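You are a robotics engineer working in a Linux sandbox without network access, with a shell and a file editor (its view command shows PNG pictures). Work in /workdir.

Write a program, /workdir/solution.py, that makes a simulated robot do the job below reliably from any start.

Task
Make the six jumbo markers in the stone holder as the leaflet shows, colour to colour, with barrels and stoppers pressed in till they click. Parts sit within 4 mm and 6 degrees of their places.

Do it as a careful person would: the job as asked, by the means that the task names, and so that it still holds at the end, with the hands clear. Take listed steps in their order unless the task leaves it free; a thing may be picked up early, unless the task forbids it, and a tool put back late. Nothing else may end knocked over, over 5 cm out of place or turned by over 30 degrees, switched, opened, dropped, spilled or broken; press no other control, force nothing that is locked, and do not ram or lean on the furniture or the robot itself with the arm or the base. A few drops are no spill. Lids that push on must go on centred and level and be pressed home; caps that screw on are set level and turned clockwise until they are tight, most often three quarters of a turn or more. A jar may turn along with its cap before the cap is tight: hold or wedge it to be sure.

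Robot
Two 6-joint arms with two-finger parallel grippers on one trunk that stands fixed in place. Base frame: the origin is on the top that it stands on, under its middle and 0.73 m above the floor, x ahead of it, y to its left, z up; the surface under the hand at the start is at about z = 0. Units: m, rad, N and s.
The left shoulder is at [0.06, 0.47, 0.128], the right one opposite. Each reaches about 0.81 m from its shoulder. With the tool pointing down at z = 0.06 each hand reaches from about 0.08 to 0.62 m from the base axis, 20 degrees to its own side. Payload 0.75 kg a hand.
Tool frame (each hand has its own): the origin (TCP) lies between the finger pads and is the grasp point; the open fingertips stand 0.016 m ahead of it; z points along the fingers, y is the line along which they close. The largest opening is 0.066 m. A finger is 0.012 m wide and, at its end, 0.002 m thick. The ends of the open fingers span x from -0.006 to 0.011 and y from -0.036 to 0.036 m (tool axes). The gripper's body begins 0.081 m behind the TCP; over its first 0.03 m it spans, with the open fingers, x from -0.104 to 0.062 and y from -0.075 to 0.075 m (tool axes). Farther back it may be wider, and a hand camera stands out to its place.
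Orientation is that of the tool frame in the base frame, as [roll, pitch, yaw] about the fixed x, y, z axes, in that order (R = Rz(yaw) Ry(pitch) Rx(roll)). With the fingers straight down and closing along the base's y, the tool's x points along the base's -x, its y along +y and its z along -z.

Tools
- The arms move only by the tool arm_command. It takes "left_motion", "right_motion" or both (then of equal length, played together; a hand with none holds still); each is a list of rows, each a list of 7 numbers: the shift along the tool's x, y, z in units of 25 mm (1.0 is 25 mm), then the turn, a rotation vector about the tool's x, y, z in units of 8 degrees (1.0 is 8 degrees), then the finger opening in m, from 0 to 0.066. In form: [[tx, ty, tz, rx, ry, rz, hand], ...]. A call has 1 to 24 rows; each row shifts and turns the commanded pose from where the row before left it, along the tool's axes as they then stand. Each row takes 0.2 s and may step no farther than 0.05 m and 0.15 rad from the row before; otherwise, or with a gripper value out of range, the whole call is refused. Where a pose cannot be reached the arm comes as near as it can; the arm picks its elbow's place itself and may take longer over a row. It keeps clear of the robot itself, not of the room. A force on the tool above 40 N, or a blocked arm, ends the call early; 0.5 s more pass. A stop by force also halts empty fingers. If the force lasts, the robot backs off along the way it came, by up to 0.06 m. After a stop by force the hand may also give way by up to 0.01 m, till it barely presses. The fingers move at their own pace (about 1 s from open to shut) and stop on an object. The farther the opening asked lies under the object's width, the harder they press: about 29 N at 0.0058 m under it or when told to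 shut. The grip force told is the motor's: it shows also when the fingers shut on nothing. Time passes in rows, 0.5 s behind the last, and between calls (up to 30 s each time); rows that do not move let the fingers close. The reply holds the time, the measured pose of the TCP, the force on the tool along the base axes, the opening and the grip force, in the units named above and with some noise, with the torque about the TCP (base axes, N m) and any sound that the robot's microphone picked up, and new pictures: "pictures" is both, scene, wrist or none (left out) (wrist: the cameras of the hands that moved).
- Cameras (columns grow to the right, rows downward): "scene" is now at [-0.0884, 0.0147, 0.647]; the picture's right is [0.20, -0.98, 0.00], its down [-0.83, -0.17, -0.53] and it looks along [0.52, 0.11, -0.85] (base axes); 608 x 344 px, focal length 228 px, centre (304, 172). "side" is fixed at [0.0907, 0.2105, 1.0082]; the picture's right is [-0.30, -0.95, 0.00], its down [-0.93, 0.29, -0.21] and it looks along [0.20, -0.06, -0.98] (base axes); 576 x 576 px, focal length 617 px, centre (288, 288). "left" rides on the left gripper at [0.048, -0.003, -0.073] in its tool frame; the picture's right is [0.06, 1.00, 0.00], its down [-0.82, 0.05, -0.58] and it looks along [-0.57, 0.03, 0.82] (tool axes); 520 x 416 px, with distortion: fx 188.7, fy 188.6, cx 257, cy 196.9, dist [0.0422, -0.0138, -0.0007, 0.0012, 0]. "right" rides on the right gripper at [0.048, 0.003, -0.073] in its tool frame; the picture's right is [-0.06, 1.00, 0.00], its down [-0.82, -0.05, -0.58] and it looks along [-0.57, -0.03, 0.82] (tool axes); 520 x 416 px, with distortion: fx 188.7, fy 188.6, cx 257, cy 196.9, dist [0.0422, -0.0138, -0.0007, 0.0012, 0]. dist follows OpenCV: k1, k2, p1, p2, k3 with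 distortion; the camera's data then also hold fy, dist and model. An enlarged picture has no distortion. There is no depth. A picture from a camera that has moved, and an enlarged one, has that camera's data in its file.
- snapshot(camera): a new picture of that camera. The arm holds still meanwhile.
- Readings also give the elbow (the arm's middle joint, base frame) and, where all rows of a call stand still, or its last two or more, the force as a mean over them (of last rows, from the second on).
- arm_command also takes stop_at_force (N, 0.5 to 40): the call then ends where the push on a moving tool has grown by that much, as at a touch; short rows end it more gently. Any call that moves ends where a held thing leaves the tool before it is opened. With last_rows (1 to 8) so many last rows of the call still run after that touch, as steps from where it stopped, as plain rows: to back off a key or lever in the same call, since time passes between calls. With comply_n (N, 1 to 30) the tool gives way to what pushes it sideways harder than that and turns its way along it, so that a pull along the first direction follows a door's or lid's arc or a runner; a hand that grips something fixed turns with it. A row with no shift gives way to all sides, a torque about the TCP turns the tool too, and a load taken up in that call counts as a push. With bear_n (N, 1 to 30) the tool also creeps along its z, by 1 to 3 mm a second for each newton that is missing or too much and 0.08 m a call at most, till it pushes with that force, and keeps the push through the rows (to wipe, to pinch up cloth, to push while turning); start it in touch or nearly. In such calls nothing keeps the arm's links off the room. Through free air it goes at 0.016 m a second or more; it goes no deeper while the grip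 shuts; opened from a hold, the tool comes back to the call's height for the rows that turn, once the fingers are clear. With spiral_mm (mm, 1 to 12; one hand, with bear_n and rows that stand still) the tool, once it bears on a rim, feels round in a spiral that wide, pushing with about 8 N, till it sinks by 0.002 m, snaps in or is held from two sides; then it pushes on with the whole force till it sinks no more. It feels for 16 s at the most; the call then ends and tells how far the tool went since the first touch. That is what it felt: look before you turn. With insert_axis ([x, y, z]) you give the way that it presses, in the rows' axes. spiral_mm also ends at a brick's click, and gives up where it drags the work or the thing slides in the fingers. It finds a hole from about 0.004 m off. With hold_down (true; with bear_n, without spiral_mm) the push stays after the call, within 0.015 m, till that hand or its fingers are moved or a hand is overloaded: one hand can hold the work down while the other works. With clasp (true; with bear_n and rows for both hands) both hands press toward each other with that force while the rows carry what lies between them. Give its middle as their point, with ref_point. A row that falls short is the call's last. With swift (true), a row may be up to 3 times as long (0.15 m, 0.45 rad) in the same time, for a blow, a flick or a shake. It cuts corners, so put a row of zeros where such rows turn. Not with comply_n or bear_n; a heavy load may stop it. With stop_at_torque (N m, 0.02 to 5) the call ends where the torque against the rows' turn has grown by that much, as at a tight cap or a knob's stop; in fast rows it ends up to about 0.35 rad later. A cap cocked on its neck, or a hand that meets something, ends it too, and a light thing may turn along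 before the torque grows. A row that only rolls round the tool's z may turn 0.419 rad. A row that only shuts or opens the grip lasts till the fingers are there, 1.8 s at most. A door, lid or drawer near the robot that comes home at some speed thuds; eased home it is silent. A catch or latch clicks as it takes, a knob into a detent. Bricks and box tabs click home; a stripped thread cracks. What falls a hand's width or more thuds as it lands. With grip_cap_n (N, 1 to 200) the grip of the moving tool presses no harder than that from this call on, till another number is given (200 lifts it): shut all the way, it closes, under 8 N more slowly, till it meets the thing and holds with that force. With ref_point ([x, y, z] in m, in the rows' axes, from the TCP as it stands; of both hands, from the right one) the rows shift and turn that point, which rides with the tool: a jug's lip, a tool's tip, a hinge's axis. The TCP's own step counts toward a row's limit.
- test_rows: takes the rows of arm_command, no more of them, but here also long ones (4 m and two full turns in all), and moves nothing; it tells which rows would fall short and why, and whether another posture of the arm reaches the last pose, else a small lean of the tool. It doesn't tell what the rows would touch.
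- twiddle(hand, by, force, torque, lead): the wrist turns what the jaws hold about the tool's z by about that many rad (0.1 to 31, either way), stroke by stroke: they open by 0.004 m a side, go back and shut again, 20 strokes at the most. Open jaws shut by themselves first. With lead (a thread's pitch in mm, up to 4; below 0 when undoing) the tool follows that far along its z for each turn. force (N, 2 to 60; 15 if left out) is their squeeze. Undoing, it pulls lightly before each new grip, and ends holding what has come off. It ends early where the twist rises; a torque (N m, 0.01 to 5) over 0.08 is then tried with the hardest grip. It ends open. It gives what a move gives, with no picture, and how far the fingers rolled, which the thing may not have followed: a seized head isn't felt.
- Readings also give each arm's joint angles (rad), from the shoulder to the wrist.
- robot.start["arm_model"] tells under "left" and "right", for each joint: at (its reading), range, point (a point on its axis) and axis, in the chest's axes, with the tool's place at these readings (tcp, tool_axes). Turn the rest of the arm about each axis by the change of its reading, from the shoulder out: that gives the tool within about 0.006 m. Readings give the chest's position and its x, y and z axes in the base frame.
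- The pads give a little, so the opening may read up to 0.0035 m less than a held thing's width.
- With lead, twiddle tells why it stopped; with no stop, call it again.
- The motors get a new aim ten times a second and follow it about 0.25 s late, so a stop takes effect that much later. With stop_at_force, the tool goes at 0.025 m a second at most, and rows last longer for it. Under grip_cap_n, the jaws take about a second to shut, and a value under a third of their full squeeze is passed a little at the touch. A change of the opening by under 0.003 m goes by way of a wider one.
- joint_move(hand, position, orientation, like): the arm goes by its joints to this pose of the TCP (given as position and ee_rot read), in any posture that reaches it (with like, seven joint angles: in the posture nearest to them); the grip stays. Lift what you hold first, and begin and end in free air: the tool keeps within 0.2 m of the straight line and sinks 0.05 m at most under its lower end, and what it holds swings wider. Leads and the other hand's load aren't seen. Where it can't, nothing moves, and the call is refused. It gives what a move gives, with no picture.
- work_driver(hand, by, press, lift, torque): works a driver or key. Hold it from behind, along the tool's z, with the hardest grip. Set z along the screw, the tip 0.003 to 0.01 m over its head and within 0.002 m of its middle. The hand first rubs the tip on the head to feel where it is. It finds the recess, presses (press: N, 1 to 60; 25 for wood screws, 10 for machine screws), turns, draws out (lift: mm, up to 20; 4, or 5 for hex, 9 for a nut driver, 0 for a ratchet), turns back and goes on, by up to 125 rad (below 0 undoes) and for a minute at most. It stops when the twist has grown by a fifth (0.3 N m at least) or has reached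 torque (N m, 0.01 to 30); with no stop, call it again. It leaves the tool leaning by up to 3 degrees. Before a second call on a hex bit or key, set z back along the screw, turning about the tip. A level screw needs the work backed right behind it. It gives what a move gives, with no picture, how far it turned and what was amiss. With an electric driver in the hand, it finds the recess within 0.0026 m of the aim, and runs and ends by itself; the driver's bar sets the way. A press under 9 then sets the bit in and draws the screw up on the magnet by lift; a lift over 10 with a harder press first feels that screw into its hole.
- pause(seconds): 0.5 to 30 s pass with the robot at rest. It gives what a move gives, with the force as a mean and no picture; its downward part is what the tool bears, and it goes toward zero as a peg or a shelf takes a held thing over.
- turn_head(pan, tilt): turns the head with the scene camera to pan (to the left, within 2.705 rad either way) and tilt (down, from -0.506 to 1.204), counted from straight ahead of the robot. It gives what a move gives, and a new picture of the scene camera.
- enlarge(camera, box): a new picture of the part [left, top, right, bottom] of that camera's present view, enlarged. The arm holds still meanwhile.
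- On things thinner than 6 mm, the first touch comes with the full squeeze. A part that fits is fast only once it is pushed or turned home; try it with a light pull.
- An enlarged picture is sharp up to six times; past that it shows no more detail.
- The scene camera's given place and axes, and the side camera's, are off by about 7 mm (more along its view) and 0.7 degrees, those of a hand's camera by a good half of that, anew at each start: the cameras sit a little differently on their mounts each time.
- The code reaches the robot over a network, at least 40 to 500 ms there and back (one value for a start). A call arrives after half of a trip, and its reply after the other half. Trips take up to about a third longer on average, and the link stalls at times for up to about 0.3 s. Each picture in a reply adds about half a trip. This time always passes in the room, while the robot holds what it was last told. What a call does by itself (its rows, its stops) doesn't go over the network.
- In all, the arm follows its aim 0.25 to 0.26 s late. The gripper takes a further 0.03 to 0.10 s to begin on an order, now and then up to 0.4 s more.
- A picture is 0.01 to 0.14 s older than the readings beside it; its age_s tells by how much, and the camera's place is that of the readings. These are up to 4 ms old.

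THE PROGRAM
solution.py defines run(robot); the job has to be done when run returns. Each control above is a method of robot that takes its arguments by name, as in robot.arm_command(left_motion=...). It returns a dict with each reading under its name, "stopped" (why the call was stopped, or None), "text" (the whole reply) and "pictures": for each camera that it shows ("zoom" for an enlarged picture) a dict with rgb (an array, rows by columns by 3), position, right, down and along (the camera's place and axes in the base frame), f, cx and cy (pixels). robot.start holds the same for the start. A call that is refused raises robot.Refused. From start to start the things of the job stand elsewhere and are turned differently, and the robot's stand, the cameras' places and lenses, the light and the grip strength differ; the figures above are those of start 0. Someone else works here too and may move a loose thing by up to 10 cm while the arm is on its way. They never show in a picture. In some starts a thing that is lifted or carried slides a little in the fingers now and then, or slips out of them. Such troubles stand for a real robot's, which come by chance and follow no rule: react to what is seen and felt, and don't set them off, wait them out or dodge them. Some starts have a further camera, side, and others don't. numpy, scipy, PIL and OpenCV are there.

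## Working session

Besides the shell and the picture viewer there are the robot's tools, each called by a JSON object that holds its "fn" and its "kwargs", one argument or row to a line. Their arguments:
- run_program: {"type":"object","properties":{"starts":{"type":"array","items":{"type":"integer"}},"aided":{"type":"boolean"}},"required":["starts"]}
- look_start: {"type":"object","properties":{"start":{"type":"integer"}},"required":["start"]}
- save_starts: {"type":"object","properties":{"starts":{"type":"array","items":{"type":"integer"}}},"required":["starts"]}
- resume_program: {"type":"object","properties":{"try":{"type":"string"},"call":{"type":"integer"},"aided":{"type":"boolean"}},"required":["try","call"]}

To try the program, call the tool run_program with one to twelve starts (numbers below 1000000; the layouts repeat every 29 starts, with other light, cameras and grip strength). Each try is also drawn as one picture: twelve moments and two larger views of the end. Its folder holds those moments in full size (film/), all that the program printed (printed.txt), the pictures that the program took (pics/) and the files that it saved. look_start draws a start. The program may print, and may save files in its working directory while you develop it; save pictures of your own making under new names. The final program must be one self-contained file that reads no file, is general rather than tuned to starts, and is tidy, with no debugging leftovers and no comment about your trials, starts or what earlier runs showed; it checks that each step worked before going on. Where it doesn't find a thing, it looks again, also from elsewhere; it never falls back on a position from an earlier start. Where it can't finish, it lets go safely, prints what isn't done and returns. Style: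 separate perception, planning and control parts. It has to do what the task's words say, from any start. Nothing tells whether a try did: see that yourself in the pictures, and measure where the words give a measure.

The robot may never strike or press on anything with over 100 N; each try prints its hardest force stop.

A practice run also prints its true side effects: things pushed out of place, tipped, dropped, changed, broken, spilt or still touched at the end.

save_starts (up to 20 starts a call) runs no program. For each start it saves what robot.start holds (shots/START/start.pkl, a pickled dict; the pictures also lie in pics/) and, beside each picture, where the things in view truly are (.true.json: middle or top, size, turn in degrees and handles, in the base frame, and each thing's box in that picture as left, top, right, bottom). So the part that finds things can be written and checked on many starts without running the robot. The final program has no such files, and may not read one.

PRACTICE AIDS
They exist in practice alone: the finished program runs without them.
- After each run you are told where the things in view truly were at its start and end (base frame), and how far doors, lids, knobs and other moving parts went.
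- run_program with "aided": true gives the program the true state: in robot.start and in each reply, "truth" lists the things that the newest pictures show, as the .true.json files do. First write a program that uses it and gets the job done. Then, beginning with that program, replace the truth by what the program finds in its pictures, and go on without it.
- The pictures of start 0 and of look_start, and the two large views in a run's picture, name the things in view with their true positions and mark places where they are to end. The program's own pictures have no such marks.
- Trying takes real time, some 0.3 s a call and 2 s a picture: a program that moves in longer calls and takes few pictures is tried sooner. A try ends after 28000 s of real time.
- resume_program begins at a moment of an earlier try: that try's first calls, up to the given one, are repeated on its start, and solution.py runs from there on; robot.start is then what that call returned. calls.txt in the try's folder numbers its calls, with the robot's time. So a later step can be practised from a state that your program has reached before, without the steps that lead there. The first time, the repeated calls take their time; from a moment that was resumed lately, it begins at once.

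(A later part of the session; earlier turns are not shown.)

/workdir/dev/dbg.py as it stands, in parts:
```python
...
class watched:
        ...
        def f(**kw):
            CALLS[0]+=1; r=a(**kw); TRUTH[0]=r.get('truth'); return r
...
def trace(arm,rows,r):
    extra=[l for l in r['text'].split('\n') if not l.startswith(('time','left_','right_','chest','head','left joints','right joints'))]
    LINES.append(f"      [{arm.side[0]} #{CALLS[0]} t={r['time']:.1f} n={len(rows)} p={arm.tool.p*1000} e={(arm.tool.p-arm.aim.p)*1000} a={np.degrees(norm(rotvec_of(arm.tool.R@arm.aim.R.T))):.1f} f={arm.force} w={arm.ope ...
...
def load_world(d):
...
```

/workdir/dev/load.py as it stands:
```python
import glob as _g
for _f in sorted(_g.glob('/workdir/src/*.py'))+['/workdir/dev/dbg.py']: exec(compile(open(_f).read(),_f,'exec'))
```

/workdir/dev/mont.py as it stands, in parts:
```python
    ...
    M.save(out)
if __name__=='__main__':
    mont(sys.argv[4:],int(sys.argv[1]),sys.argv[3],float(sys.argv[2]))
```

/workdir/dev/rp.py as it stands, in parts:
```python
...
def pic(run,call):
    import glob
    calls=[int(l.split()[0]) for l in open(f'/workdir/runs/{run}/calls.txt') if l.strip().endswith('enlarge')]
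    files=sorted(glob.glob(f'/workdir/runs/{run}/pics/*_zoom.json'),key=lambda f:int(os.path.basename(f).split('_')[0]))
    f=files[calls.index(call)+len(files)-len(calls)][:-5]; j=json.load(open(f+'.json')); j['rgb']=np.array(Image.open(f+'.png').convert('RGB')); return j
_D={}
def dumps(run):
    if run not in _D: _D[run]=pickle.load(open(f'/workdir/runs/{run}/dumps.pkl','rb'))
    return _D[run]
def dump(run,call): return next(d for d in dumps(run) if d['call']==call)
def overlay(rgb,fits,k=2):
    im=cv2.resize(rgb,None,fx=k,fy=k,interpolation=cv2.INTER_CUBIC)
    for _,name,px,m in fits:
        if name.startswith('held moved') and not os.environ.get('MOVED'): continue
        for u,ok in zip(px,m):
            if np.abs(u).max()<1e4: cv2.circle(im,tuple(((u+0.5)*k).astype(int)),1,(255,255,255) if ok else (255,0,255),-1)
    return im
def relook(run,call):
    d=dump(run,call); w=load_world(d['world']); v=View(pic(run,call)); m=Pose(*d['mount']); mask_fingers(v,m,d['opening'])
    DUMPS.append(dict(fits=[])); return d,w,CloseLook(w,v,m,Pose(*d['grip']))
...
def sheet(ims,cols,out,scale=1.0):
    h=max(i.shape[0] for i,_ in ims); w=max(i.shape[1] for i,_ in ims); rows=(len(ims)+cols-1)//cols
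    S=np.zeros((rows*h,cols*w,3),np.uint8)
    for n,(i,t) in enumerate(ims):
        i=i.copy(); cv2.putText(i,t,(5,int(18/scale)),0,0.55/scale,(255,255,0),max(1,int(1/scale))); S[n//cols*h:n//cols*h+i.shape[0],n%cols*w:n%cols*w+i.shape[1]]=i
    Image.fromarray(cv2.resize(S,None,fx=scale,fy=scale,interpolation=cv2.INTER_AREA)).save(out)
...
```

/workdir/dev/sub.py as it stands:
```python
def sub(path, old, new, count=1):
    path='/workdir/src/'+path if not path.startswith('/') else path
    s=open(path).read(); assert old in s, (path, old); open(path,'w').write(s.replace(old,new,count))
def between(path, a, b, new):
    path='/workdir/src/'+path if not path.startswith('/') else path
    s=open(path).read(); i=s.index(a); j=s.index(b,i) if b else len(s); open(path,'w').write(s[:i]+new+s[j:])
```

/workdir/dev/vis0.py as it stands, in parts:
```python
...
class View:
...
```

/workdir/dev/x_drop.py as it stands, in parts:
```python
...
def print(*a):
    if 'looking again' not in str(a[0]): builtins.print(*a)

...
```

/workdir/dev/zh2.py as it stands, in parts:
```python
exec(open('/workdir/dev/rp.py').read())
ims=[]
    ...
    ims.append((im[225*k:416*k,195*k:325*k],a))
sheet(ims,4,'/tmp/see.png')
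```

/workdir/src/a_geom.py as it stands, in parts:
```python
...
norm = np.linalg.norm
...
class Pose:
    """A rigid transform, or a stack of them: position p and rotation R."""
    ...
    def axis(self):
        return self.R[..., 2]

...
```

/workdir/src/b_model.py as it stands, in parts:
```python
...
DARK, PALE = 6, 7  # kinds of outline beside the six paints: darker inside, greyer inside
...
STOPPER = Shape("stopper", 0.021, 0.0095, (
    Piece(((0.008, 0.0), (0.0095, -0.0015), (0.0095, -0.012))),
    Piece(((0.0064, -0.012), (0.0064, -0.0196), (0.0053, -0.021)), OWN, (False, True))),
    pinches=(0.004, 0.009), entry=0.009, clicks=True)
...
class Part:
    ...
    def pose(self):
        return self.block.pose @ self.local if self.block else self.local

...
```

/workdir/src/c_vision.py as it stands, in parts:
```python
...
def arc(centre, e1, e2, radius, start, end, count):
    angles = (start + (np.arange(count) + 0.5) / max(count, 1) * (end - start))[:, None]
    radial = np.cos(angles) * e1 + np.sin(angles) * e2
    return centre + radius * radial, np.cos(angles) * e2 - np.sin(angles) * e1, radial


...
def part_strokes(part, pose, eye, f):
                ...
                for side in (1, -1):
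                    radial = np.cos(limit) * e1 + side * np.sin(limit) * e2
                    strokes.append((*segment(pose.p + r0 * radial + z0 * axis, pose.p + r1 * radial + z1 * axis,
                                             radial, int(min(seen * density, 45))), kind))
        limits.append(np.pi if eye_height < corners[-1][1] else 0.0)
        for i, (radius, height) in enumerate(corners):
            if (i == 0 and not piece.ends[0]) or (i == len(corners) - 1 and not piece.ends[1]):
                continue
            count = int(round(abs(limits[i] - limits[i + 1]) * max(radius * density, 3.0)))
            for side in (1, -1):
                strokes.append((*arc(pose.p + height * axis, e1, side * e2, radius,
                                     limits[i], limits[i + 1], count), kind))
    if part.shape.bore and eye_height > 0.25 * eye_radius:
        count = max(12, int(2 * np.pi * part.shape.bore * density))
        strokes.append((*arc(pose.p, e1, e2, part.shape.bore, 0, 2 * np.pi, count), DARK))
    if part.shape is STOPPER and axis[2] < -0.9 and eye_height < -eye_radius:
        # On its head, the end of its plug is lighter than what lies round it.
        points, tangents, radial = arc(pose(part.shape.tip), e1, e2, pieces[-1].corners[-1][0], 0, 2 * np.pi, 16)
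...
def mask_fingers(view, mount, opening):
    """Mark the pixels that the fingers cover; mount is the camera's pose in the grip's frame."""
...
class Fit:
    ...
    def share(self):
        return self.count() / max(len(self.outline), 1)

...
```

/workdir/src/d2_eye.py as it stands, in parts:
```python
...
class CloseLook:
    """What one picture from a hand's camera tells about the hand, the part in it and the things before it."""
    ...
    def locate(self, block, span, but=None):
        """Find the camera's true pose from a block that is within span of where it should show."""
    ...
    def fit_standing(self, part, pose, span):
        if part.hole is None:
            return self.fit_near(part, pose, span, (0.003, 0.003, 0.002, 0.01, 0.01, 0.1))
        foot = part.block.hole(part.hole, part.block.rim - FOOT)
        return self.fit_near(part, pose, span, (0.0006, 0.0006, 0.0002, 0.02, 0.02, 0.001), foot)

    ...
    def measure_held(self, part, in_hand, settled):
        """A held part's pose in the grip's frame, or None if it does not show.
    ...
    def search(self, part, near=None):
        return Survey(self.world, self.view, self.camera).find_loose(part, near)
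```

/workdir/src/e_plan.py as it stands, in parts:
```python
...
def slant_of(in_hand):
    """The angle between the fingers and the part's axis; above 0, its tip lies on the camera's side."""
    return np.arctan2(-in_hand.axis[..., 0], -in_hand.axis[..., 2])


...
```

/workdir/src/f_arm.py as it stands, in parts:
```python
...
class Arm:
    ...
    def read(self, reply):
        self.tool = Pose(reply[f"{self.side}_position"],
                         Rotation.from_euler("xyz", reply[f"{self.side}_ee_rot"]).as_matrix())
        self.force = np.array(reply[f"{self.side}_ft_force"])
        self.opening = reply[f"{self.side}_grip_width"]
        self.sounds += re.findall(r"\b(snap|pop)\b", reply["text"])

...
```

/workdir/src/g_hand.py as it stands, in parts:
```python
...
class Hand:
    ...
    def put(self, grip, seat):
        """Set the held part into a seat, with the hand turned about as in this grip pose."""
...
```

```bash
cd /workdir; export OMP_NUM_THREADS=1 OPENBLAS_NUM_THREADS=1; cat > dev/holds.py <<'E'
# collect the holds of stoppers (first looks of each) into a small pickle for quick replays
exec(open('/workdir/dev/rp.py').read())
out=[]
for run in sorted(os.listdir('runs')):
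    if run[:3] not in sys.argv[2:]: continue
    prev=None; hold=None
    took={}
    c=0
    for l in open(f'runs/{run}/trace.txt'):
        m=re.match(r' +\[[lr] #(\d+)',l)
        if m: c=int(m.group(1))
        if l.startswith('  took'): took[c]=1
    T=sorted(took)
    for d in dumps(run):
        if d['kind']!='look' or not d['held'] or 'stopper' not in d['held']: continue
        t=max(x for x in T if x<d['call'])
        if t!=prev: hold=dict(run=run,took=t,looks=[]); out.append(hold); prev=t
        e={k:v for k,v in d.items() if k!='fits'}; e['pic']=pic(run,d['call']); hold['looks'].append(e)
    _D.clear()
pickle.dump(out,open(sys.argv[1],'wb')); print(len(out),sum(len(h['looks']) for h in out))
E
python3 dev/holds.py dev/holds028.pkl 028
cat > dev/heldbench.py <<'E'
exec(open('/workdir/dev/rp.py').read())
H=sum((pickle.load(open(f,'rb')) for f in os.environ.get('HOLDS','dev/holds028.pkl').split()),[])
def replay(h):
    ih=Pose(*h['looks'][0]['in_hand']); took=ih; res=[]
    for d in h['looks']:
        w=load_world(d['world']); v=View(d['pic']); m=Pose(*d['mount']); mask_fingers(v,m,d['opening'])
        DUMPS.append(dict(fits=[])); LINES.clear(); L=CloseLook(w,v,m,Pose(*d['grip']))
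        new=L.measure_held(w.named[d['held']],ih,d['settled'])
        if new is not None: ih=new
        tip=STOPPER.tip
        res.append(dict(call=d['call'],ok=new is not None,settled=d['settled'],share=float(LINES[0].split()[5]),dist=(norm(ih(tip)-m.p)-norm(took(tip)-m.p))*1000,slant=np.degrees(slant_of(ih)),pose=ih,fits=DUMPS[-1]['fits'],rgb=d['pic']['rgb']))
    return took,res
if __name__=='__main__':
  lo,hi=float(sys.argv[1]),float(sys.argv[2]); sp=[]
  for h in H:
    s=np.degrees(slant_of(Pose(*h['looks'][0]['in_hand'])))
    if not lo<=s<hi: continue
    took,res=replay(h); r=[x for x in res if not x['settled']]
    if len(r)>1: sp.append((r[1]['dist']-r[0]['dist'],r[1]['dist'],r[1]['slant']-s,r[1]['share']))
    if len(sys.argv)<4: print(h['run'][:3]+h['run'][9:],h['took'],h['looks'][0]['held'][:2],h['looks'][0]['side'][0],f'{s:.0f}',' | '.join(f"{x['share']:.2f} {x['dist']:+.1f} {x['slant']:.0f}" for x in r[:8]))
  sp=np.array(sp); print(len(sp),'mean',sp.mean(0),'std',sp.std(0),'maxabs',abs(sp).max(0),'minshare',sp[:,3].min())
E
time python3 dev/heldbench.py -200 200
```

```text
84 272
0282037 680 re l 26 0.92 -0.0 29 | 0.93 +0.2 28
0282037 730 or l 33 0.80 -1.0 35 | 0.85 -1.6 36
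0282037 798 ye r 34 0.92 +0.2 36 | 0.90 -0.1 37
0282037 845 gr l 25 0.95 +1.1 29 | 0.88 +1.9 28
0282037 887 bl l 18 0.94 +0.2 21 | 0.86 +0.4 21
0282037 934 pu l 26 0.91 -1.0 28 | 0.91 -1.1 28
0282039 604 re l 25 0.93 +1.1 28 | 0.96 +1.2 28
0282039 644 or r 42 0.77 -0.5 42 | 0.84 -0.2 42
0282039 689 ye r 34 0.88 -0.3 37 | 0.85 +0.3 37
0282039 744 gr l 25 0.79 -1.5 27 | 0.88 -1.6 28
0282039 784 bl r 34 0.93 -1.9 36 | 0.97 -1.7 37
0282039 842 pu r -110 0.71 +2.5 -113 | 0.73 +2.8 -113
0282039 891 pu r 49 0.50 +9.8 56 | 0.51 +2.4 83 | 0.84 +2.6 84 | 0.84 -2.9 125 | 0.49 -1.2 100 | 0.74 -9.6 137 | 0.52 -10.1 136 | 0.47 -10.6 136
0282039 951 pu r 48 0.80 +2.5 47 | 0.51 +7.9 55
0282040 611 re r 61 0.94 -2.2 62 | 0.92 -2.2 62
0282040 659 or l 18 0.83 +4.5 18 | 0.88 +2.9 22
0282040 706 ye l 18 0.84 -0.3 22 | 0.89 -0.4 22
0282040 747 gr r 26 0.86 -2.0 28 | 0.95 -2.2 28
0282040 784 bl l 18 0.76 +4.1 11 | 0.79 +0.9 22
0282040 835 pu l 34 0.83 -1.8 36 | 0.89 -3.1 38
0282041 606 re r 27 0.92 +0.2 28 | 0.94 -0.2 29
0282041 649 or l 18 0.89 +1.2 20 | 0.91 +1.0 21
0282041 688 ye r 26 0.85 -0.0 29 | 0.92 +0.0 29
0282041 731 gr r 18 0.82 +0.5 20 | 0.96 +0.3 20
0282041 774 bl r 27 0.91 +2.0 28 | 0.96 +1.9 29
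0282041 822 pu r 18 0.96 +1.3 20 | 0.96 +1.2 21
0282044 600 re r 34 0.96 -3.4 36 | 0.93 -3.2 37
0282044 652 or r 61 0.87 -1.4 63 | 0.87 -1.3 63
0282044 703 ye l 26 0.85 +0.4 28 | 0.83 +0.7 28
0282044 747 gr l 18 0.96 -0.5 20 | 0.96 -0.8 20
0282044 793 bl r 110 0.94 +0.3 109 | 0.94 +0.4 109
0282044 832 bl l 49 0.81 -1.9 49 | 0.81 -2.0 49 | 0.79 -1.7 48 | 0.82 -2.1 49 | 0.52 +6.0 54 | 0.61 +5.7 55 | 0.51 +4.2 57 | 0.52 +4.4 57
0282044 977 bl l 26 0.95 -1.3 28 | 0.97 -1.3 28
0282044 1016 pu r 110 0.95 -1.0 111 | 0.95 -1.2 111
0282044 1056 pu l 49 0.87 -6.2 49 | 0.85 -6.3 49 | 0.85 -5.4 48 | 0.81 -5.3 48 | 0.84 -4.0 48 | 0.64 -6.4 46 | 0.84 -4.0 48 | 0.58 +3.0 54
0282044 1186 pu l 90 0.95 +0.0 88 | 0.97 +0.1 87
0282044 1221 pu l 55 0.79 -0.9 59 | 0.71 -0.8 59
0282044 1274 pu l 26 0.76 +0.5 26 | 0.96 -0.3 28
0282045 749 re l 24 0.83 -0.5 28 | 0.69 -2.8 26
0282045 786 or l 18 0.94 -0.4 20 | 0.92 -0.2 20
0282045 830 ye l 34 0.95 -2.0 36 | 0.91 -2.2 37
0282045 869 gr r 41 0.82 -1.3 44 | 0.82 -0.9 43
0282045 913 bl l 25 0.85 -0.1 28 | 0.89 +0.2 28
0282045 949 pu l 26 0.84 +2.3 28 | 0.89 +2.3 28
0282046 607 re r 33 0.91 -3.1 35 | 0.95 -3.2 36 | 0.91 -3.2 35
0282046 681 or r 33 0.84 +0.5 35 | 0.75 +1.1 35
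0282046 726 ye l 18 0.90 +0.3 20 | 0.93 -0.5 19
0282046 763 gr l 18 0.96 +1.2 20 | 0.98 +0.9 20
0282046 812 bl l 25 0.96 +0.9 27 | 0.96 +0.3 28
0282046 850 pu l 18 0.87 +1.6 20 | 0.94 +1.2 21
0282048 598 re r 43 0.84 -1.8 43 | 0.94 -2.2 44
0282048 648 or l 33 0.95 -2.5 36 | 0.95 -2.9 36
0282048 685 ye l 25 0.92 -0.2 28 | 0.96 -0.1 28
0282048 730 gr l 26 0.82 +1.7 27 | 0.91 +1.3 29
0282048 774 bl l 26 0.85 -0.2 26 | 0.89 -1.3 29
0282048 816 pu r 1 0.96 +1.2 3 | 0.96 +1.3 3
0282048 856 pu r 25 0.93 +0.5 27 | 0.96 +0.0 28
0282049 604 re r 34 0.79 +0.7 35 | 0.88 -0.3 37
0282049 649 or l 26 0.94 +3.4 29 | 0.93 +3.7 28
0282049 688 ye l 35 0.89 +0.5 36 | 0.89 +0.6 37
0282049 725 gr l 33 0.95 +0.6 36 | 0.95 +0.8 35
0282049 763 bl l 25 0.96 +0.9 28 | 0.93 +0.2 30
0282049 803 pu r 27 0.86 +0.6 27 | 0.84 +0.6 27
0282049 846 pu l 27 0.93 -0.2 29 | 0.93 -0.7 30
0282054 618 re r 33 0.91 -1.5 36 | 0.88 -1.7 36
0282054 658 or r 125 0.91 -1.1 126 | 0.95 -1.8 126
0282054 700 or r 49 0.83 +2.4 48 | 0.83 +2.4 49
0282054 741 ye l 18 0.86 +1.2 19 | 0.91 +1.1 20
0282054 781 gr r 42 0.87 -7.1 44 | 0.81 -7.1 43
0282054 825 bl r 90 0.96 -0.7 89 | 0.96 -0.6 89
0282054 864 bl l 55 0.63 +0.5 58 | 0.82 -2.2 55
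0282054 905 pu l 25 0.96 -1.8 28 | 0.96 -1.8 28
0282055 707 re l 42 0.46 -3.1 43 | 0.62 -3.5 43
0282055 748 or l 25 0.95 -2.3 28 | 0.93 -2.3 28
0282055 786 ye l 26 0.92 +2.1 27 | 0.92 +2.0 28
0282055 830 gr r 62 0.88 -0.3 61 | 0.95 -0.3 61
0282055 873 bl r 33 0.97 -2.0 36 | 0.95 -2.0 36
0282055 912 pu l 27 0.88 -0.0 29 | 0.97 +0.4 28
0282061 610 re l 25 0.91 -0.7 29 | 0.84 -0.5 28
0282061 651 or r 35 0.64 +1.3 36 | 0.79 +2.2 35
0282061 702 ye l 25 0.86 -0.5 27 | 0.95 -0.5 28
0282061 741 gr r 26 0.88 -1.8 27 | 0.96 -2.2 28
0282061 779 bl r 25 0.96 +0.4 27 | 0.96 -0.2 28
0282061 819 pu r 61 0.84 -1.2 59 | 0.84 -1.2 59
84 mean [-0.23 -0.33  2.47  0.89] std [1.19 2.05 3.82 0.09] maxabs [ 7.43  7.95 34.33  0.98] minshare 0.51
real	0m40.843s
user	0m40.384s
sys	0m0.524s
```

```bash
cd /workdir; export OMP_NUM_THREADS=1 OPENBLAS_NUM_THREADS=1; cat > dev/heldsheet.py <<'E'
__name__='x'; exec(open('/workdir/dev/heldbench.py').read())
lo,hi=float(sys.argv[1]),float(sys.argv[2]); ims=[]; mx=float(sys.argv[3]) if len(sys.argv)>3 else 2
for h in H:
    s=np.degrees(slant_of(Pose(*h['looks'][0]['in_hand'])))
    if not lo<=s<hi: continue
    took,res=replay(h); x=min([x for x in res if not x['settled']],key=lambda x:x['share'])
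    if x['share']>mx: continue
    k=3; im=overlay(np.clip(255*(x['rgb']/255.)**0.7,0,255).astype(np.uint8),x['fits'][:1],k)
    c=x['fits'][0][2].mean(0).astype(int)
    ims.append((im[max(0,c[1]-45)*k:(c[1]+70)*k,(c[0]-50)*k:(c[0]+50)*k],f"{h['run'][9:]}:{x['call']} {s:.0f} {x['share']:.2f} {x['dist']:+.1f}"))
sheet(ims[:24],6,'/tmp/see.png')
E
python3 dev/heldsheet.py 30 70 0.85
```

```text
(no output)
```

View /tmp/see.png

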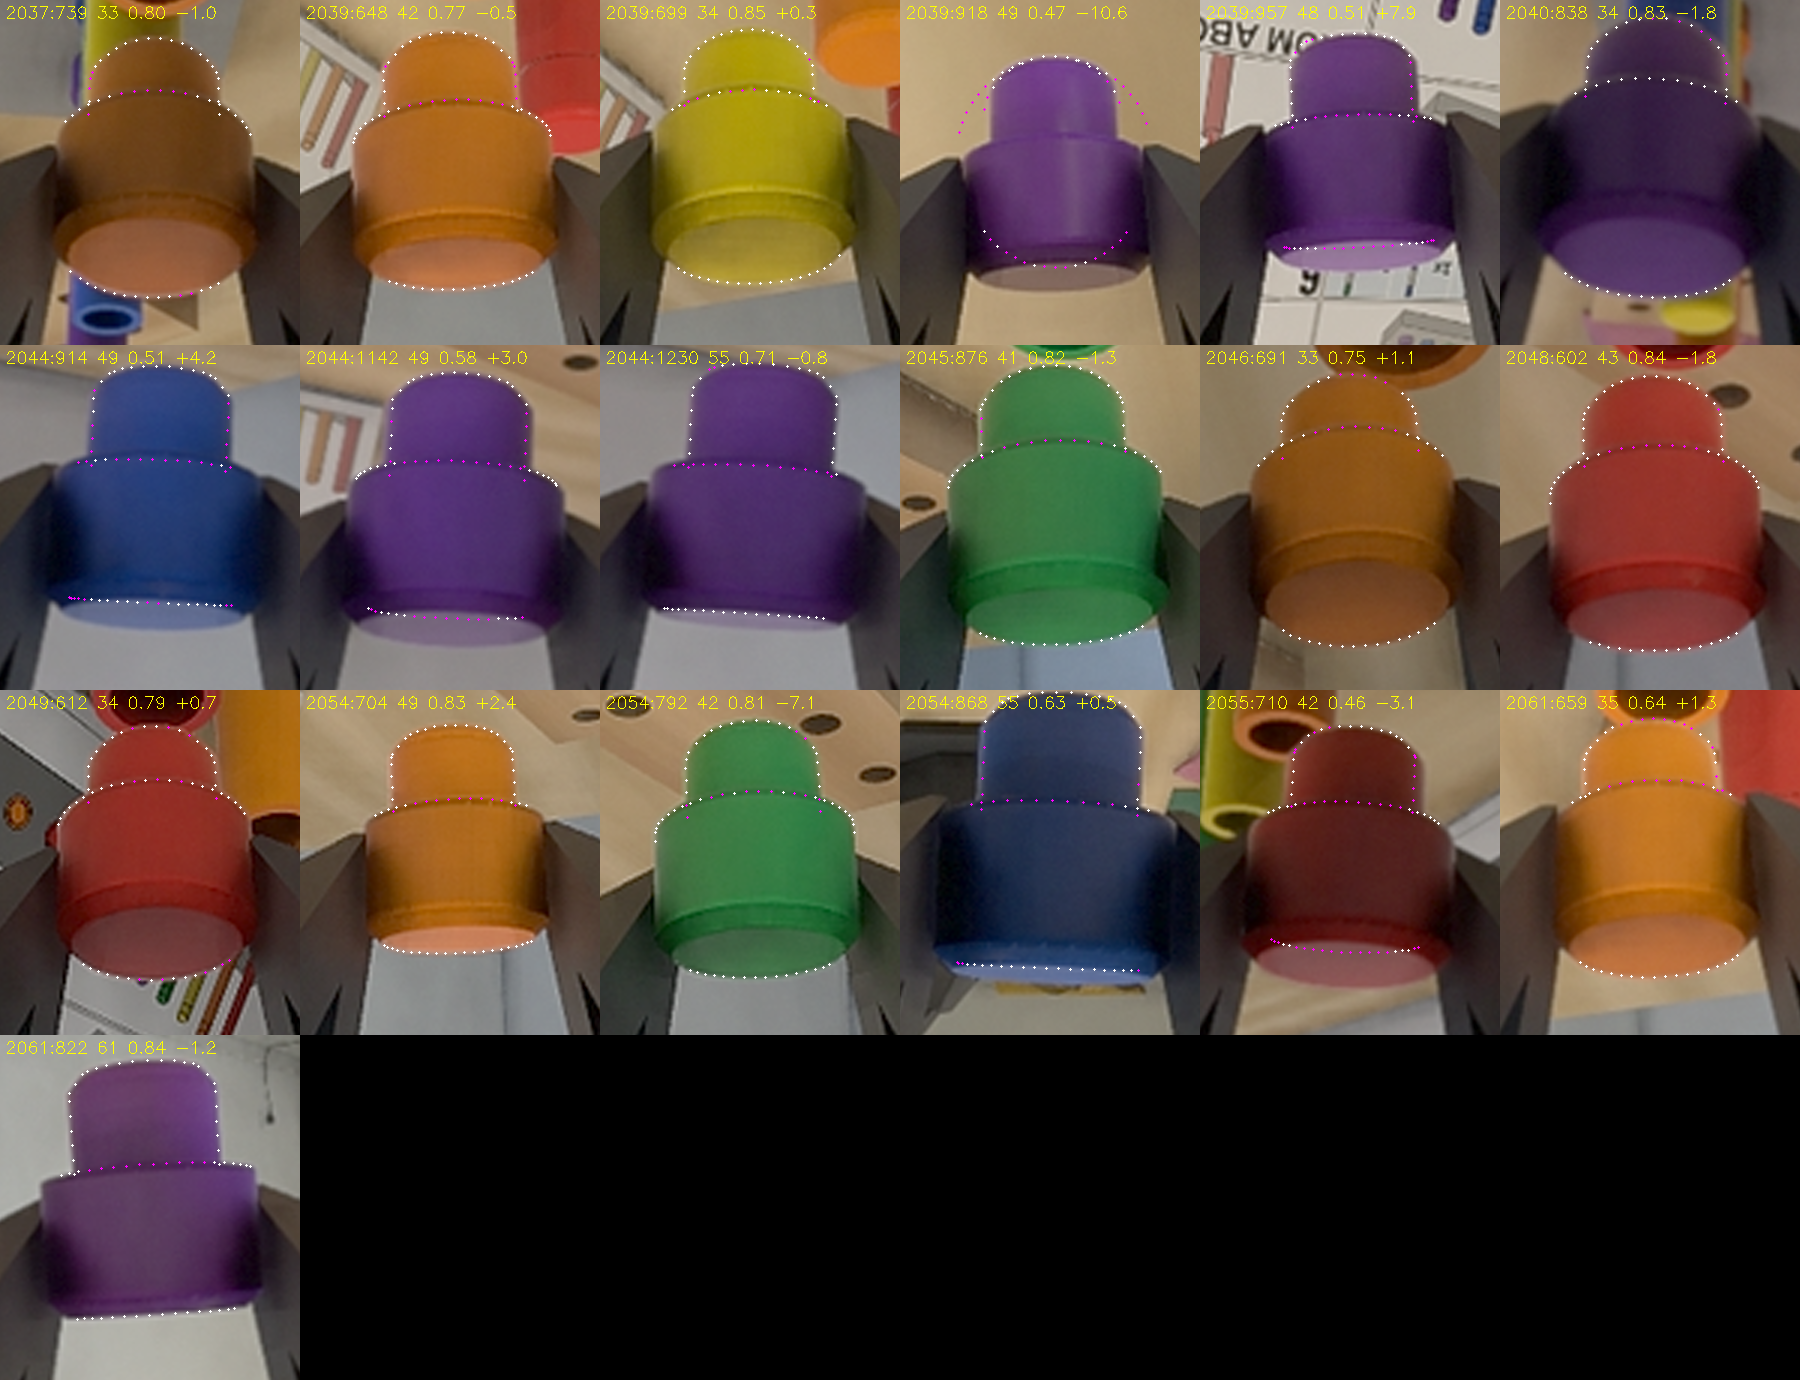

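```bash
cd /workdir; export OMP_NUM_THREADS=1 OPENBLAS_NUM_THREADS=1; cp -r src /tmp/src_before; python3 - <<'E'
exec(open('dev/sub.py').read())
sub('c_vision.py','''            count = int(round(abs(limits[i] - limits[i + 1]) * max(radius * density, 3.0)))
''','''            if i == 0 and part.shape is STOPPER and 0 < eye_height < float(os.environ.get("G", 0)) * eye_radius:
                points, tangents, radial = arc(pose.p, e1, e2, radius, -1.0, 1.0, int(2 * radius * density))
                strokes.append((points, tangents, -radial, DARK if os.environ.get("K", "D") == "D" else kind))
                if not os.environ.get("BOTH"):
                    continue
            count = int(round(abs(limits[i] - limits[i + 1]) * max(radius * density, 3.0)))
''')
E
(G=0.45 python3 dev/heldbench.py 38 70 > /tmp/a.txt; G=0.45 K=O python3 dev/heldbench.py 38 70 > /tmp/c.txt) & G=0.45 BOTH=1 python3 dev/heldbench.py 38 70 > /tmp/b.txt; wait; for f in a b c; do echo == $f; cat /tmp/$f.txt; done
```

```text
== a
0282039 644 or r 42 0.68 -1.4 41 | 0.68 -0.0 43
0282039 891 pu r 49 0.81 +3.8 47 | 0.83 +3.9 47 | 0.83 +3.5 47 | 0.81 +3.8 47 | 0.81 +4.3 48 | 0.81 +4.1 47 | 0.79 +3.8 47 | 0.83 +3.9 47
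0282039 951 pu r 48 0.81 +2.1 47 | 0.81 +2.0 46
0282040 611 re r 61 0.95 -2.3 62 | 0.92 -2.3 62
0282044 652 or r 61 0.87 -1.4 63 | 0.87 -1.3 63
0282044 832 bl l 49 0.77 -2.2 47 | 0.75 -2.4 46 | 0.76 -2.5 46 | 0.84 -1.7 48 | 0.79 -0.3 47 | 0.77 -0.4 48 | 0.81 -0.4 48 | 0.81 -0.4 47
0282044 1056 pu l 49 0.80 -4.9 49 | 0.78 -4.8 49 | 0.85 -5.0 48 | 0.80 -5.4 47 | 0.81 -4.2 47 | 0.83 -3.8 48 | 0.84 -4.6 47 | 0.84 -4.3 48
0282044 1221 pu l 55 0.79 -2.1 53 | 0.82 -2.3 52
0282045 869 gr r 41 0.66 +0.4 45 | 0.70 +0.0 45
0282048 598 re r 43 0.66 -0.8 44 | 0.75 -1.3 44
0282054 700 or r 49 0.81 +2.0 49 | 0.81 +2.0 49
0282054 781 gr r 42 0.73 -6.4 44 | 0.65 -5.9 44
0282054 864 bl l 55 0.75 -1.3 54 | 0.82 -1.7 54
0282055 707 re l 42 0.79 -3.3 44 | 0.81 -3.7 43
0282055 830 gr r 62 0.88 -0.3 61 | 0.95 -0.3 61
0282061 819 pu r 61 0.84 -1.2 59 | 0.84 -1.2 59
16 mean [-0.01 -1.21  0.14  0.8 ] std [0.44 2.45 1.78 0.08] maxabs [1.39 5.94 3.29 0.95] minshare 0.65
== b
0282039 644 or r 42 0.70 -0.6 42 | 0.76 -0.4 42
0282039 891 pu r 49 0.52 +8.3 56 | 0.53 +18.3 4 | 0.55 +17.7 4 | 0.47 +16.7 4 | 0.56 +4.2 47 | 0.60 +8.3 56 | 0.52 +17.8 5 | 0.53 +17.5 4
0282039 951 pu r 48 0.84 +2.5 47 | 0.53 +6.3 56
0282040 611 re r 61 0.94 -2.2 62 | 0.92 -2.2 62
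0282044 652 or r 61 0.87 -1.4 63 | 0.87 -1.3 63
0282044 832 bl l 49 0.81 -1.5 48 | 0.83 -1.5 48 | 0.83 -1.5 48 | 0.85 -1.6 48 | 0.55 +3.5 56 | 0.59 +3.8 57 | 0.59 +3.5 58 | 0.58 +3.7 58
0282044 1056 pu l 49 0.86 -5.4 48 | 0.85 -5.5 48 | 0.86 -5.0 48 | 0.80 -5.0 48 | 0.87 -4.1 48 | 0.76 -5.5 45 | 0.87 -4.1 48 | 0.87 -4.0 48
0282044 1221 pu l 55 0.82 -0.5 59 | 0.76 -0.5 59
0282045 869 gr r 41 0.75 -1.1 43 | 0.73 -0.8 43
0282048 598 re r 43 0.73 -1.8 43 | 0.79 -2.1 44
0282054 700 or r 49 0.86 +2.2 49 | 0.86 +2.2 49
0282054 781 gr r 42 0.77 -7.0 44 | 0.68 -7.0 43
0282054 864 bl l 55 0.74 -1.4 53 | 0.75 -0.6 59
0282055 707 re l 42 0.44 -3.3 44 | 0.69 -3.6 43
0282055 830 gr r 62 0.88 -0.3 61 | 0.95 -0.3 61
0282061 819 pu r 61 0.84 -1.2 59 | 0.84 -1.2 59
16 mean [ 0.91 -0.02 -1.51  0.77] std [ 2.53  5.52 11.38  0.12] maxabs [10.01 18.32 44.76  0.95] minshare 0.53
== c
0282039 644 or r 42 0.80 -2.1 41 | 0.81 -0.3 43
0282039 891 pu r 49 0.81 +3.8 47 | 0.83 +3.9 47 | 0.83 +3.5 47 | 0.81 +3.8 47 | 0.81 +4.3 48 | 0.81 +4.1 47 | 0.79 +3.9 47 | 0.83 +3.9 47
0282039 951 pu r 48 0.81 +2.1 47 | 0.81 +2.0 46
0282040 611 re r 61 0.95 -2.3 62 | 0.92 -2.3 62
0282044 652 or r 61 0.87 -1.4 63 | 0.87 -1.3 63
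0282044 832 bl l 49 0.77 -1.9 47 | 0.77 -2.3 46 | 0.75 -2.4 46 | 0.80 -1.7 48 | 0.79 -0.3 47 | 0.77 -0.4 48 | 0.81 -0.4 48 | 0.81 -0.4 47
0282044 1056 pu l 49 0.80 -4.9 49 | 0.78 -4.8 49 | 0.85 -5.0 48 | 0.80 -5.3 47 | 0.81 -4.2 47 | 0.83 -3.8 48 | 0.84 -4.6 47 | 0.86 -4.3 48
0282044 1221 pu l 55 0.79 -2.1 53 | 0.82 -2.3 52
0282045 869 gr r 41 0.84 -0.3 44 | 0.86 -0.1 45
0282048 598 re r 43 0.83 -0.5 45 | 0.87 -1.1 44
0282054 700 or r 49 0.81 +2.0 49 | 0.81 +2.0 49
0282054 781 gr r 42 0.86 -6.2 44 | 0.82 -6.0 44
0282054 864 bl l 55 0.75 -1.4 54 | 0.82 -1.8 54
0282055 707 re l 42 0.79 -3.3 44 | 0.81 -3.7 43
0282055 830 gr r 62 0.88 -0.3 61 | 0.95 -0.3 61
0282061 819 pu r 61 0.84 -1.2 59 | 0.84 -1.2 59
16 mean [ 0.04 -1.22  0.16  0.84] std [0.53 2.44 1.78 0.05] maxabs [1.87 5.97 3.26 0.95] minshare 0.77
```

```bash
cd /workdir; cat > dev/rims.py <<'E'
import os,sys,re
tot={}
for run in sorted(os.listdir('runs')):
    if run[:3] not in sys.argv[1:]: continue
    last=None;put=None;c=0;sl=0;ds=[]
    for l in open(f'runs/{run}/trace.txt'):
        m=re.match(r' +\[[lr] #(\d+)',l)
        if m: c=int(m.group(1))
        if l.startswith('PUT'): put=l.split(); ds=[]
        if 'held kept' in l: sl=float(re.search(r'\] (-?[\d.]+) \[',l).group(1)); sh=l.split('[')[0].split()[-1]
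        if l.startswith('  depth'): ds.append(l.split()[1]+'/'+l.split()[3])
        if l.startswith('  SEATED'): k=(put[2],int(sl//10*10)); tot.setdefault(k,[0,0])[0]+=1
        if l.startswith('REPLAN put') and ds:
            k=(put[2],int(sl//10*10)); tot.setdefault(k,[0,0])[1]+=1
            print(run,c,put[1:4],put[-1],sl,sh,' '.join(ds[-5:]))
for k in sorted(tot): print(k,tot[k])
E
python3 dev/rims.py 022 025 026 027 028
```

```text
022_start1058 876 ['blue', 'stopper', 'left'] final 53.61 0.81 -1.3/0.0 0.2/1.7 0.4/5.3 0.6/8.7
022_start1074 632 ['red', 'stopper', 'right'] final 43.08 0.79 -1.8/0.7 -1.1/0.2 -0.2/1.7 0.3/7.5
022_start1075 645 ['red', 'stopper', 'left'] final 27.27 0.73 7.5/13.1 7.4/17.0 7.4/18.5 7.6/20.4 7.6/23.2
022_start1075 673 ['red', 'stopper', 'left'] final 27.7 0.75 7.3/10.6 7.4/11.8 7.5/17.9 7.5/16.8 7.6/24.4
025_start2018 853 ['green', 'stopper', 'right'] final 54.92 0.61 1.1/3.9 1.1/5.3 1.6/5.9 1.8/4.6 1.8/7.4
025_start2018 888 ['green', 'stopper', 'right'] final 55.05 0.59 1.9/2.0 1.8/1.9 1.8/3.9 1.7/2.3 1.7/6.2
025_start2018 973 ['blue', 'stopper', 'left'] final 21.17 0.93 -1.9/0.9 0.4/0.4 0.7/4.8 1.3/8.2
025_start2022 898 ['blue', 'stopper', 'left'] final 26.93 0.62 -2.4/0.5 -2.1/2.6 -1.8/6.3
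025_start2023 585 ['purple', 'ink', 'core'] final 41.4 0.95 -2.7/2.7 -2.7/1.4 -2.7/3.5 -2.2/5.2 -2.1/6.6
026_start2023 580 ['purple', 'ink', 'core'] final 41.87 0.59 -1.3/2.9 -1.5/4.1 -1.5/1.3 -1.4/5.7 -1.4/6.3
028_start2037 385 ['red', 'ink', 'core'] final 37.38 0.77 -1.5/-0.2 1.5/0.8 3.8/-1.1 4.2/5.7 3.9/11.2
028_start2044 861 ['blue', 'stopper', 'left'] final 48.69 0.84 -1.4/0.0 0.0/3.3 0.2/6.9
028_start2044 882 ['blue', 'stopper', 'left'] final 48.76 0.84 -2.1/-1.1 -0.2/0.6 0.2/4.5 0.6/8.2
028_start2044 912 ['blue', 'stopper', 'left'] final 55.47 0.62 -2.5/-0.7 0.1/-0.4 1.8/2.8 1.9/4.9 2.2/10.0
028_start2044 939 ['blue', 'stopper', 'left'] final 57.05 0.57 -1.5/-0.7 1.0/2.5 1.3/7.9
028_start2044 1086 ['purple', 'stopper', 'left'] final 49.28 0.78 -0.5/0.4 -0.2/2.4 -0.0/4.6 0.3/6.5
028_start2044 1108 ['purple', 'stopper', 'left'] final 48.2 0.81 -1.6/-0.7 0.1/2.3 0.3/5.6 0.4/8.8
028_start2044 1136 ['purple', 'stopper', 'left'] final 45.99 0.61 -1.5/0.0 -1.3/3.4 -1.0/4.3 -0.9/9.3
('barrel', 0) [13, 0]
('barrel', 10) [342, 0]
('barrel', 20) [3, 0]
('barrel', 50) [1, 0]
('ink', 20) [66, 0]
('ink', 30) [184, 1]
('ink', 40) [57, 2]
('ink', 50) [3, 0]
('stopper', 0) [1, 0]
('stopper', 10) [21, 0]
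('stopper', 20) [188, 4]
('stopper', 30) [55, 0]
('stopper', 40) [33, 6]
('stopper', 50) [12, 5]
('stopper', 60) [9, 0]
```

```bash
cd /workdir; export OMP_NUM_THREADS=1 OPENBLAS_NUM_THREADS=1; cat > dev/lyingbench.py <<'E'
exec(open('/workdir/dev/rp.py').read())
for run in sorted(os.listdir('runs')):
    if run[:3] not in sys.argv[1:]: continue
    D=dumps(run)
    for d,nx in zip(D,D[1:]):
        if d['kind']!='look' or d['held']: continue
        names=[f[1][8:] for f in d['fits'] if f[1].startswith('measure') and 'stopper' in f[1] and f[0]==d['call']]
        if not names: continue
        w=load_world(d['world']); p=w.named[names[0]]; cam=Pose(*d['grip'])@Pose(*d['mount'])
        t=cam.p-p.pose.p; h=t@p.pose.axis; g=h/norm(t-h*p.pose.axis)
        if not -0.05<g<0.55: continue
        out=[]
        for G in ('0','0.45'):
            os.environ['G']=G; os.environ['K']='O'
            _,w,L=relook(run,d['call']); p=w.named[names[0]]
            if d['block']: L.locate(w.named[d['block']],d['span'],p)
            found,fit=L.fit_standing(p,p.pose,d['span']); out.append((fit.count(),round(fit.share(),2),(found.p-p.pose.p)*1000))
        print(run,d['call'],names[0][:3],'lying' if p.pose.axis[2]<0.5 else 'up',round(g,2),*out[0],'|',*out[1])
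    _D.clear()
E
python3 dev/lyingbench.py 028
```

```text
028_start2037 772 yel up 0.46 40 0.57 [-0.19  2.04 -0.98] | 45 0.66 [ 0.29  0.07 -0.28]
028_start2039 640 ora up 0.46 68 0.97 [-0.73  2.03 -1.12] | 68 0.97 [-0.73  2.03 -1.12]
028_start2039 672 ora up 0.53 49 0.92 [-0.39  0.51  0.14] | 49 0.92 [-0.38  0.56  0.12]
028_start2039 832 pur lying 0.04 76 0.9 [-1.18 -0.77 -3.78] | 70 0.9 [-1.16 -0.34 -1.7 ]
028_start2039 837 pur lying 0.05 88 0.9 [-0.52 -1.12 -3.71] | 81 0.9 [-0.71 -0.38 -0.6 ]
028_start2039 881 pur lying 0.13 72 0.88 [ 0.06  0.82 -5.54] | 69 0.91 [-0.3   0.42 -3.84]
028_start2039 886 pur lying 0.13 87 0.89 [-0.43  0.87 -2.6 ] | 78 0.87 [-0.47  0.81 -2.47]
028_start2039 942 pur lying 0.13 67 0.82 [ 0.04 -4.69 -6.61] | 68 0.89 [ 0.15 -4.51 -6.03]
028_start2039 947 pur lying 0.14 77 0.79 [-0.8  -1.08 -6.77] | 79 0.88 [-0.54 -0.23 -4.22]
028_start2040 602 red lying 0.02 75 0.89 [-0.06  0.7   0.26] | 68 0.87 [-0.04  0.9   1.38]
028_start2040 607 red lying 0.0 87 0.87 [-0.4  -0.03 -0.74] | 80 0.82 [-0.4  -0.02 -0.71]
028_start2040 642 red up 0.22 51 0.96 [-1.3   1.82  0.44] | 46 0.98 [-1.44  1.92  0.44]
028_start2044 642 ora lying -0.02 77 0.92 [-0.02 -0.1   1.46] | 77 0.92 [-0.02 -0.1   1.46]
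028_start2044 647 ora lying -0.02 87 0.89 [0.01 0.36 1.07] | 87 0.89 [0.01 0.36 1.07]
028_start2044 686 ora up 0.11 35 0.66 [-0.26 -0.06 -0.16] | 40 0.87 [ 0.73 -0.28  0.24]
028_start2044 822 blu lying 0.1 75 0.85 [-0.47 -0.84 -3.69] | 73 0.91 [-0.02 -0.46 -1.64]
028_start2044 827 blu lying 0.13 84 0.86 [-0.16 -0.2  -2.32] | 80 0.89 [ 0.27  0.21 -0.82]
028_start2044 1044 pur lying 0.11 77 0.84 [0.88 0.65 0.57] | 76 0.89 [1.33 0.99 2.44]
028_start2044 1049 pur lying 0.16 82 0.84 [ 0.1  -0.07  0.82] | 76 0.86 [0.61 0.39 2.28]
028_start2044 1212 pur lying 0.06 76 0.84 [ 0.53  0.71 -0.88] | 72 0.87 [0.26 0.42 0.61]
028_start2044 1217 pur lying 0.04 87 0.89 [ 0.2   0.02 -0.92] | 76 0.86 [-0.02 -0.17  0.12]
028_start2044 1257 pur up 0.31 50 0.93 [-0.46  2.28  1.32] | 29 0.62 [2.33 4.6  1.03]
028_start2045 865 gre up 0.51 65 0.98 [-1.06  1.09 -1.02] | 65 0.98 [-1.06  1.09 -1.02]
028_start2048 593 red up 0.5 63 0.93 [-0.08  4.08 -1.45] | 63 0.93 [-0.08  4.08 -1.45]
028_start2054 690 ora lying 0.11 74 0.9 [ 0.75  0.15 -3.46] | 66 0.87 [ 0.67  0.15 -3.23]
028_start2054 695 ora lying 0.15 86 0.88 [ 0.45  0.15 -3.22] | 78 0.87 [ 0.56  0.13 -3.61]
028_start2054 724 ora up 0.33 48 0.92 [ 1.    2.68 -0.15] | 44 0.96 [ 1.03  3.42 -0.12]
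028_start2054 777 gre up 0.47 52 0.74 [-0.14  0.58 -0.16] | 52 0.74 [-0.12  0.57 -0.15]
028_start2054 808 gre up 0.49 47 0.92 [ 0.48  1.89 -0.49] | 45 0.88 [ 0.56  1.15 -0.62]
028_start2054 855 blu lying 0.08 83 0.9 [-0.47 -1.76 -3.34] | 76 0.89 [-0.09 -1.78 -1.88]
028_start2054 860 blu lying 0.07 83 0.83 [ 0.08 -0.11 -2.08] | 79 0.88 [ 0.55 -0.12 -0.5 ]
028_start2054 891 blu up 0.46 49 0.94 [-0.66 -0.98  0.11] | 33 0.69 [-0.72 -1.22  0.1 ]
028_start2055 702 red up 0.44 68 0.97 [ 0.16 -0.57  1.17] | 65 0.98 [-0.31  0.83  2.  ]
028_start2055 817 gre lying -0.0 82 0.93 [-0.39 -0.05 -1.34] | 82 0.93 [-0.45 -0.04 -1.47]
028_start2055 824 gre lying -0.03 83 0.86 [ 0.61 -0.21 -1.39] | 83 0.86 [ 0.61 -0.21 -1.39]
028_start2055 853 gre up 0.11 31 0.57 [-2.07 -0.91 -0.58] | 45 0.94 [1.4  0.77 0.51]
028_start2061 809 pur lying -0.03 79 0.9 [ 0.34 -0.03  0.84] | 79 0.9 [ 0.34 -0.03  0.84]
028_start2061 814 pur lying -0.04 85 0.89 [-0.12  0.72 -0.52] | 85 0.89 [-0.12  0.72 -0.52]
```

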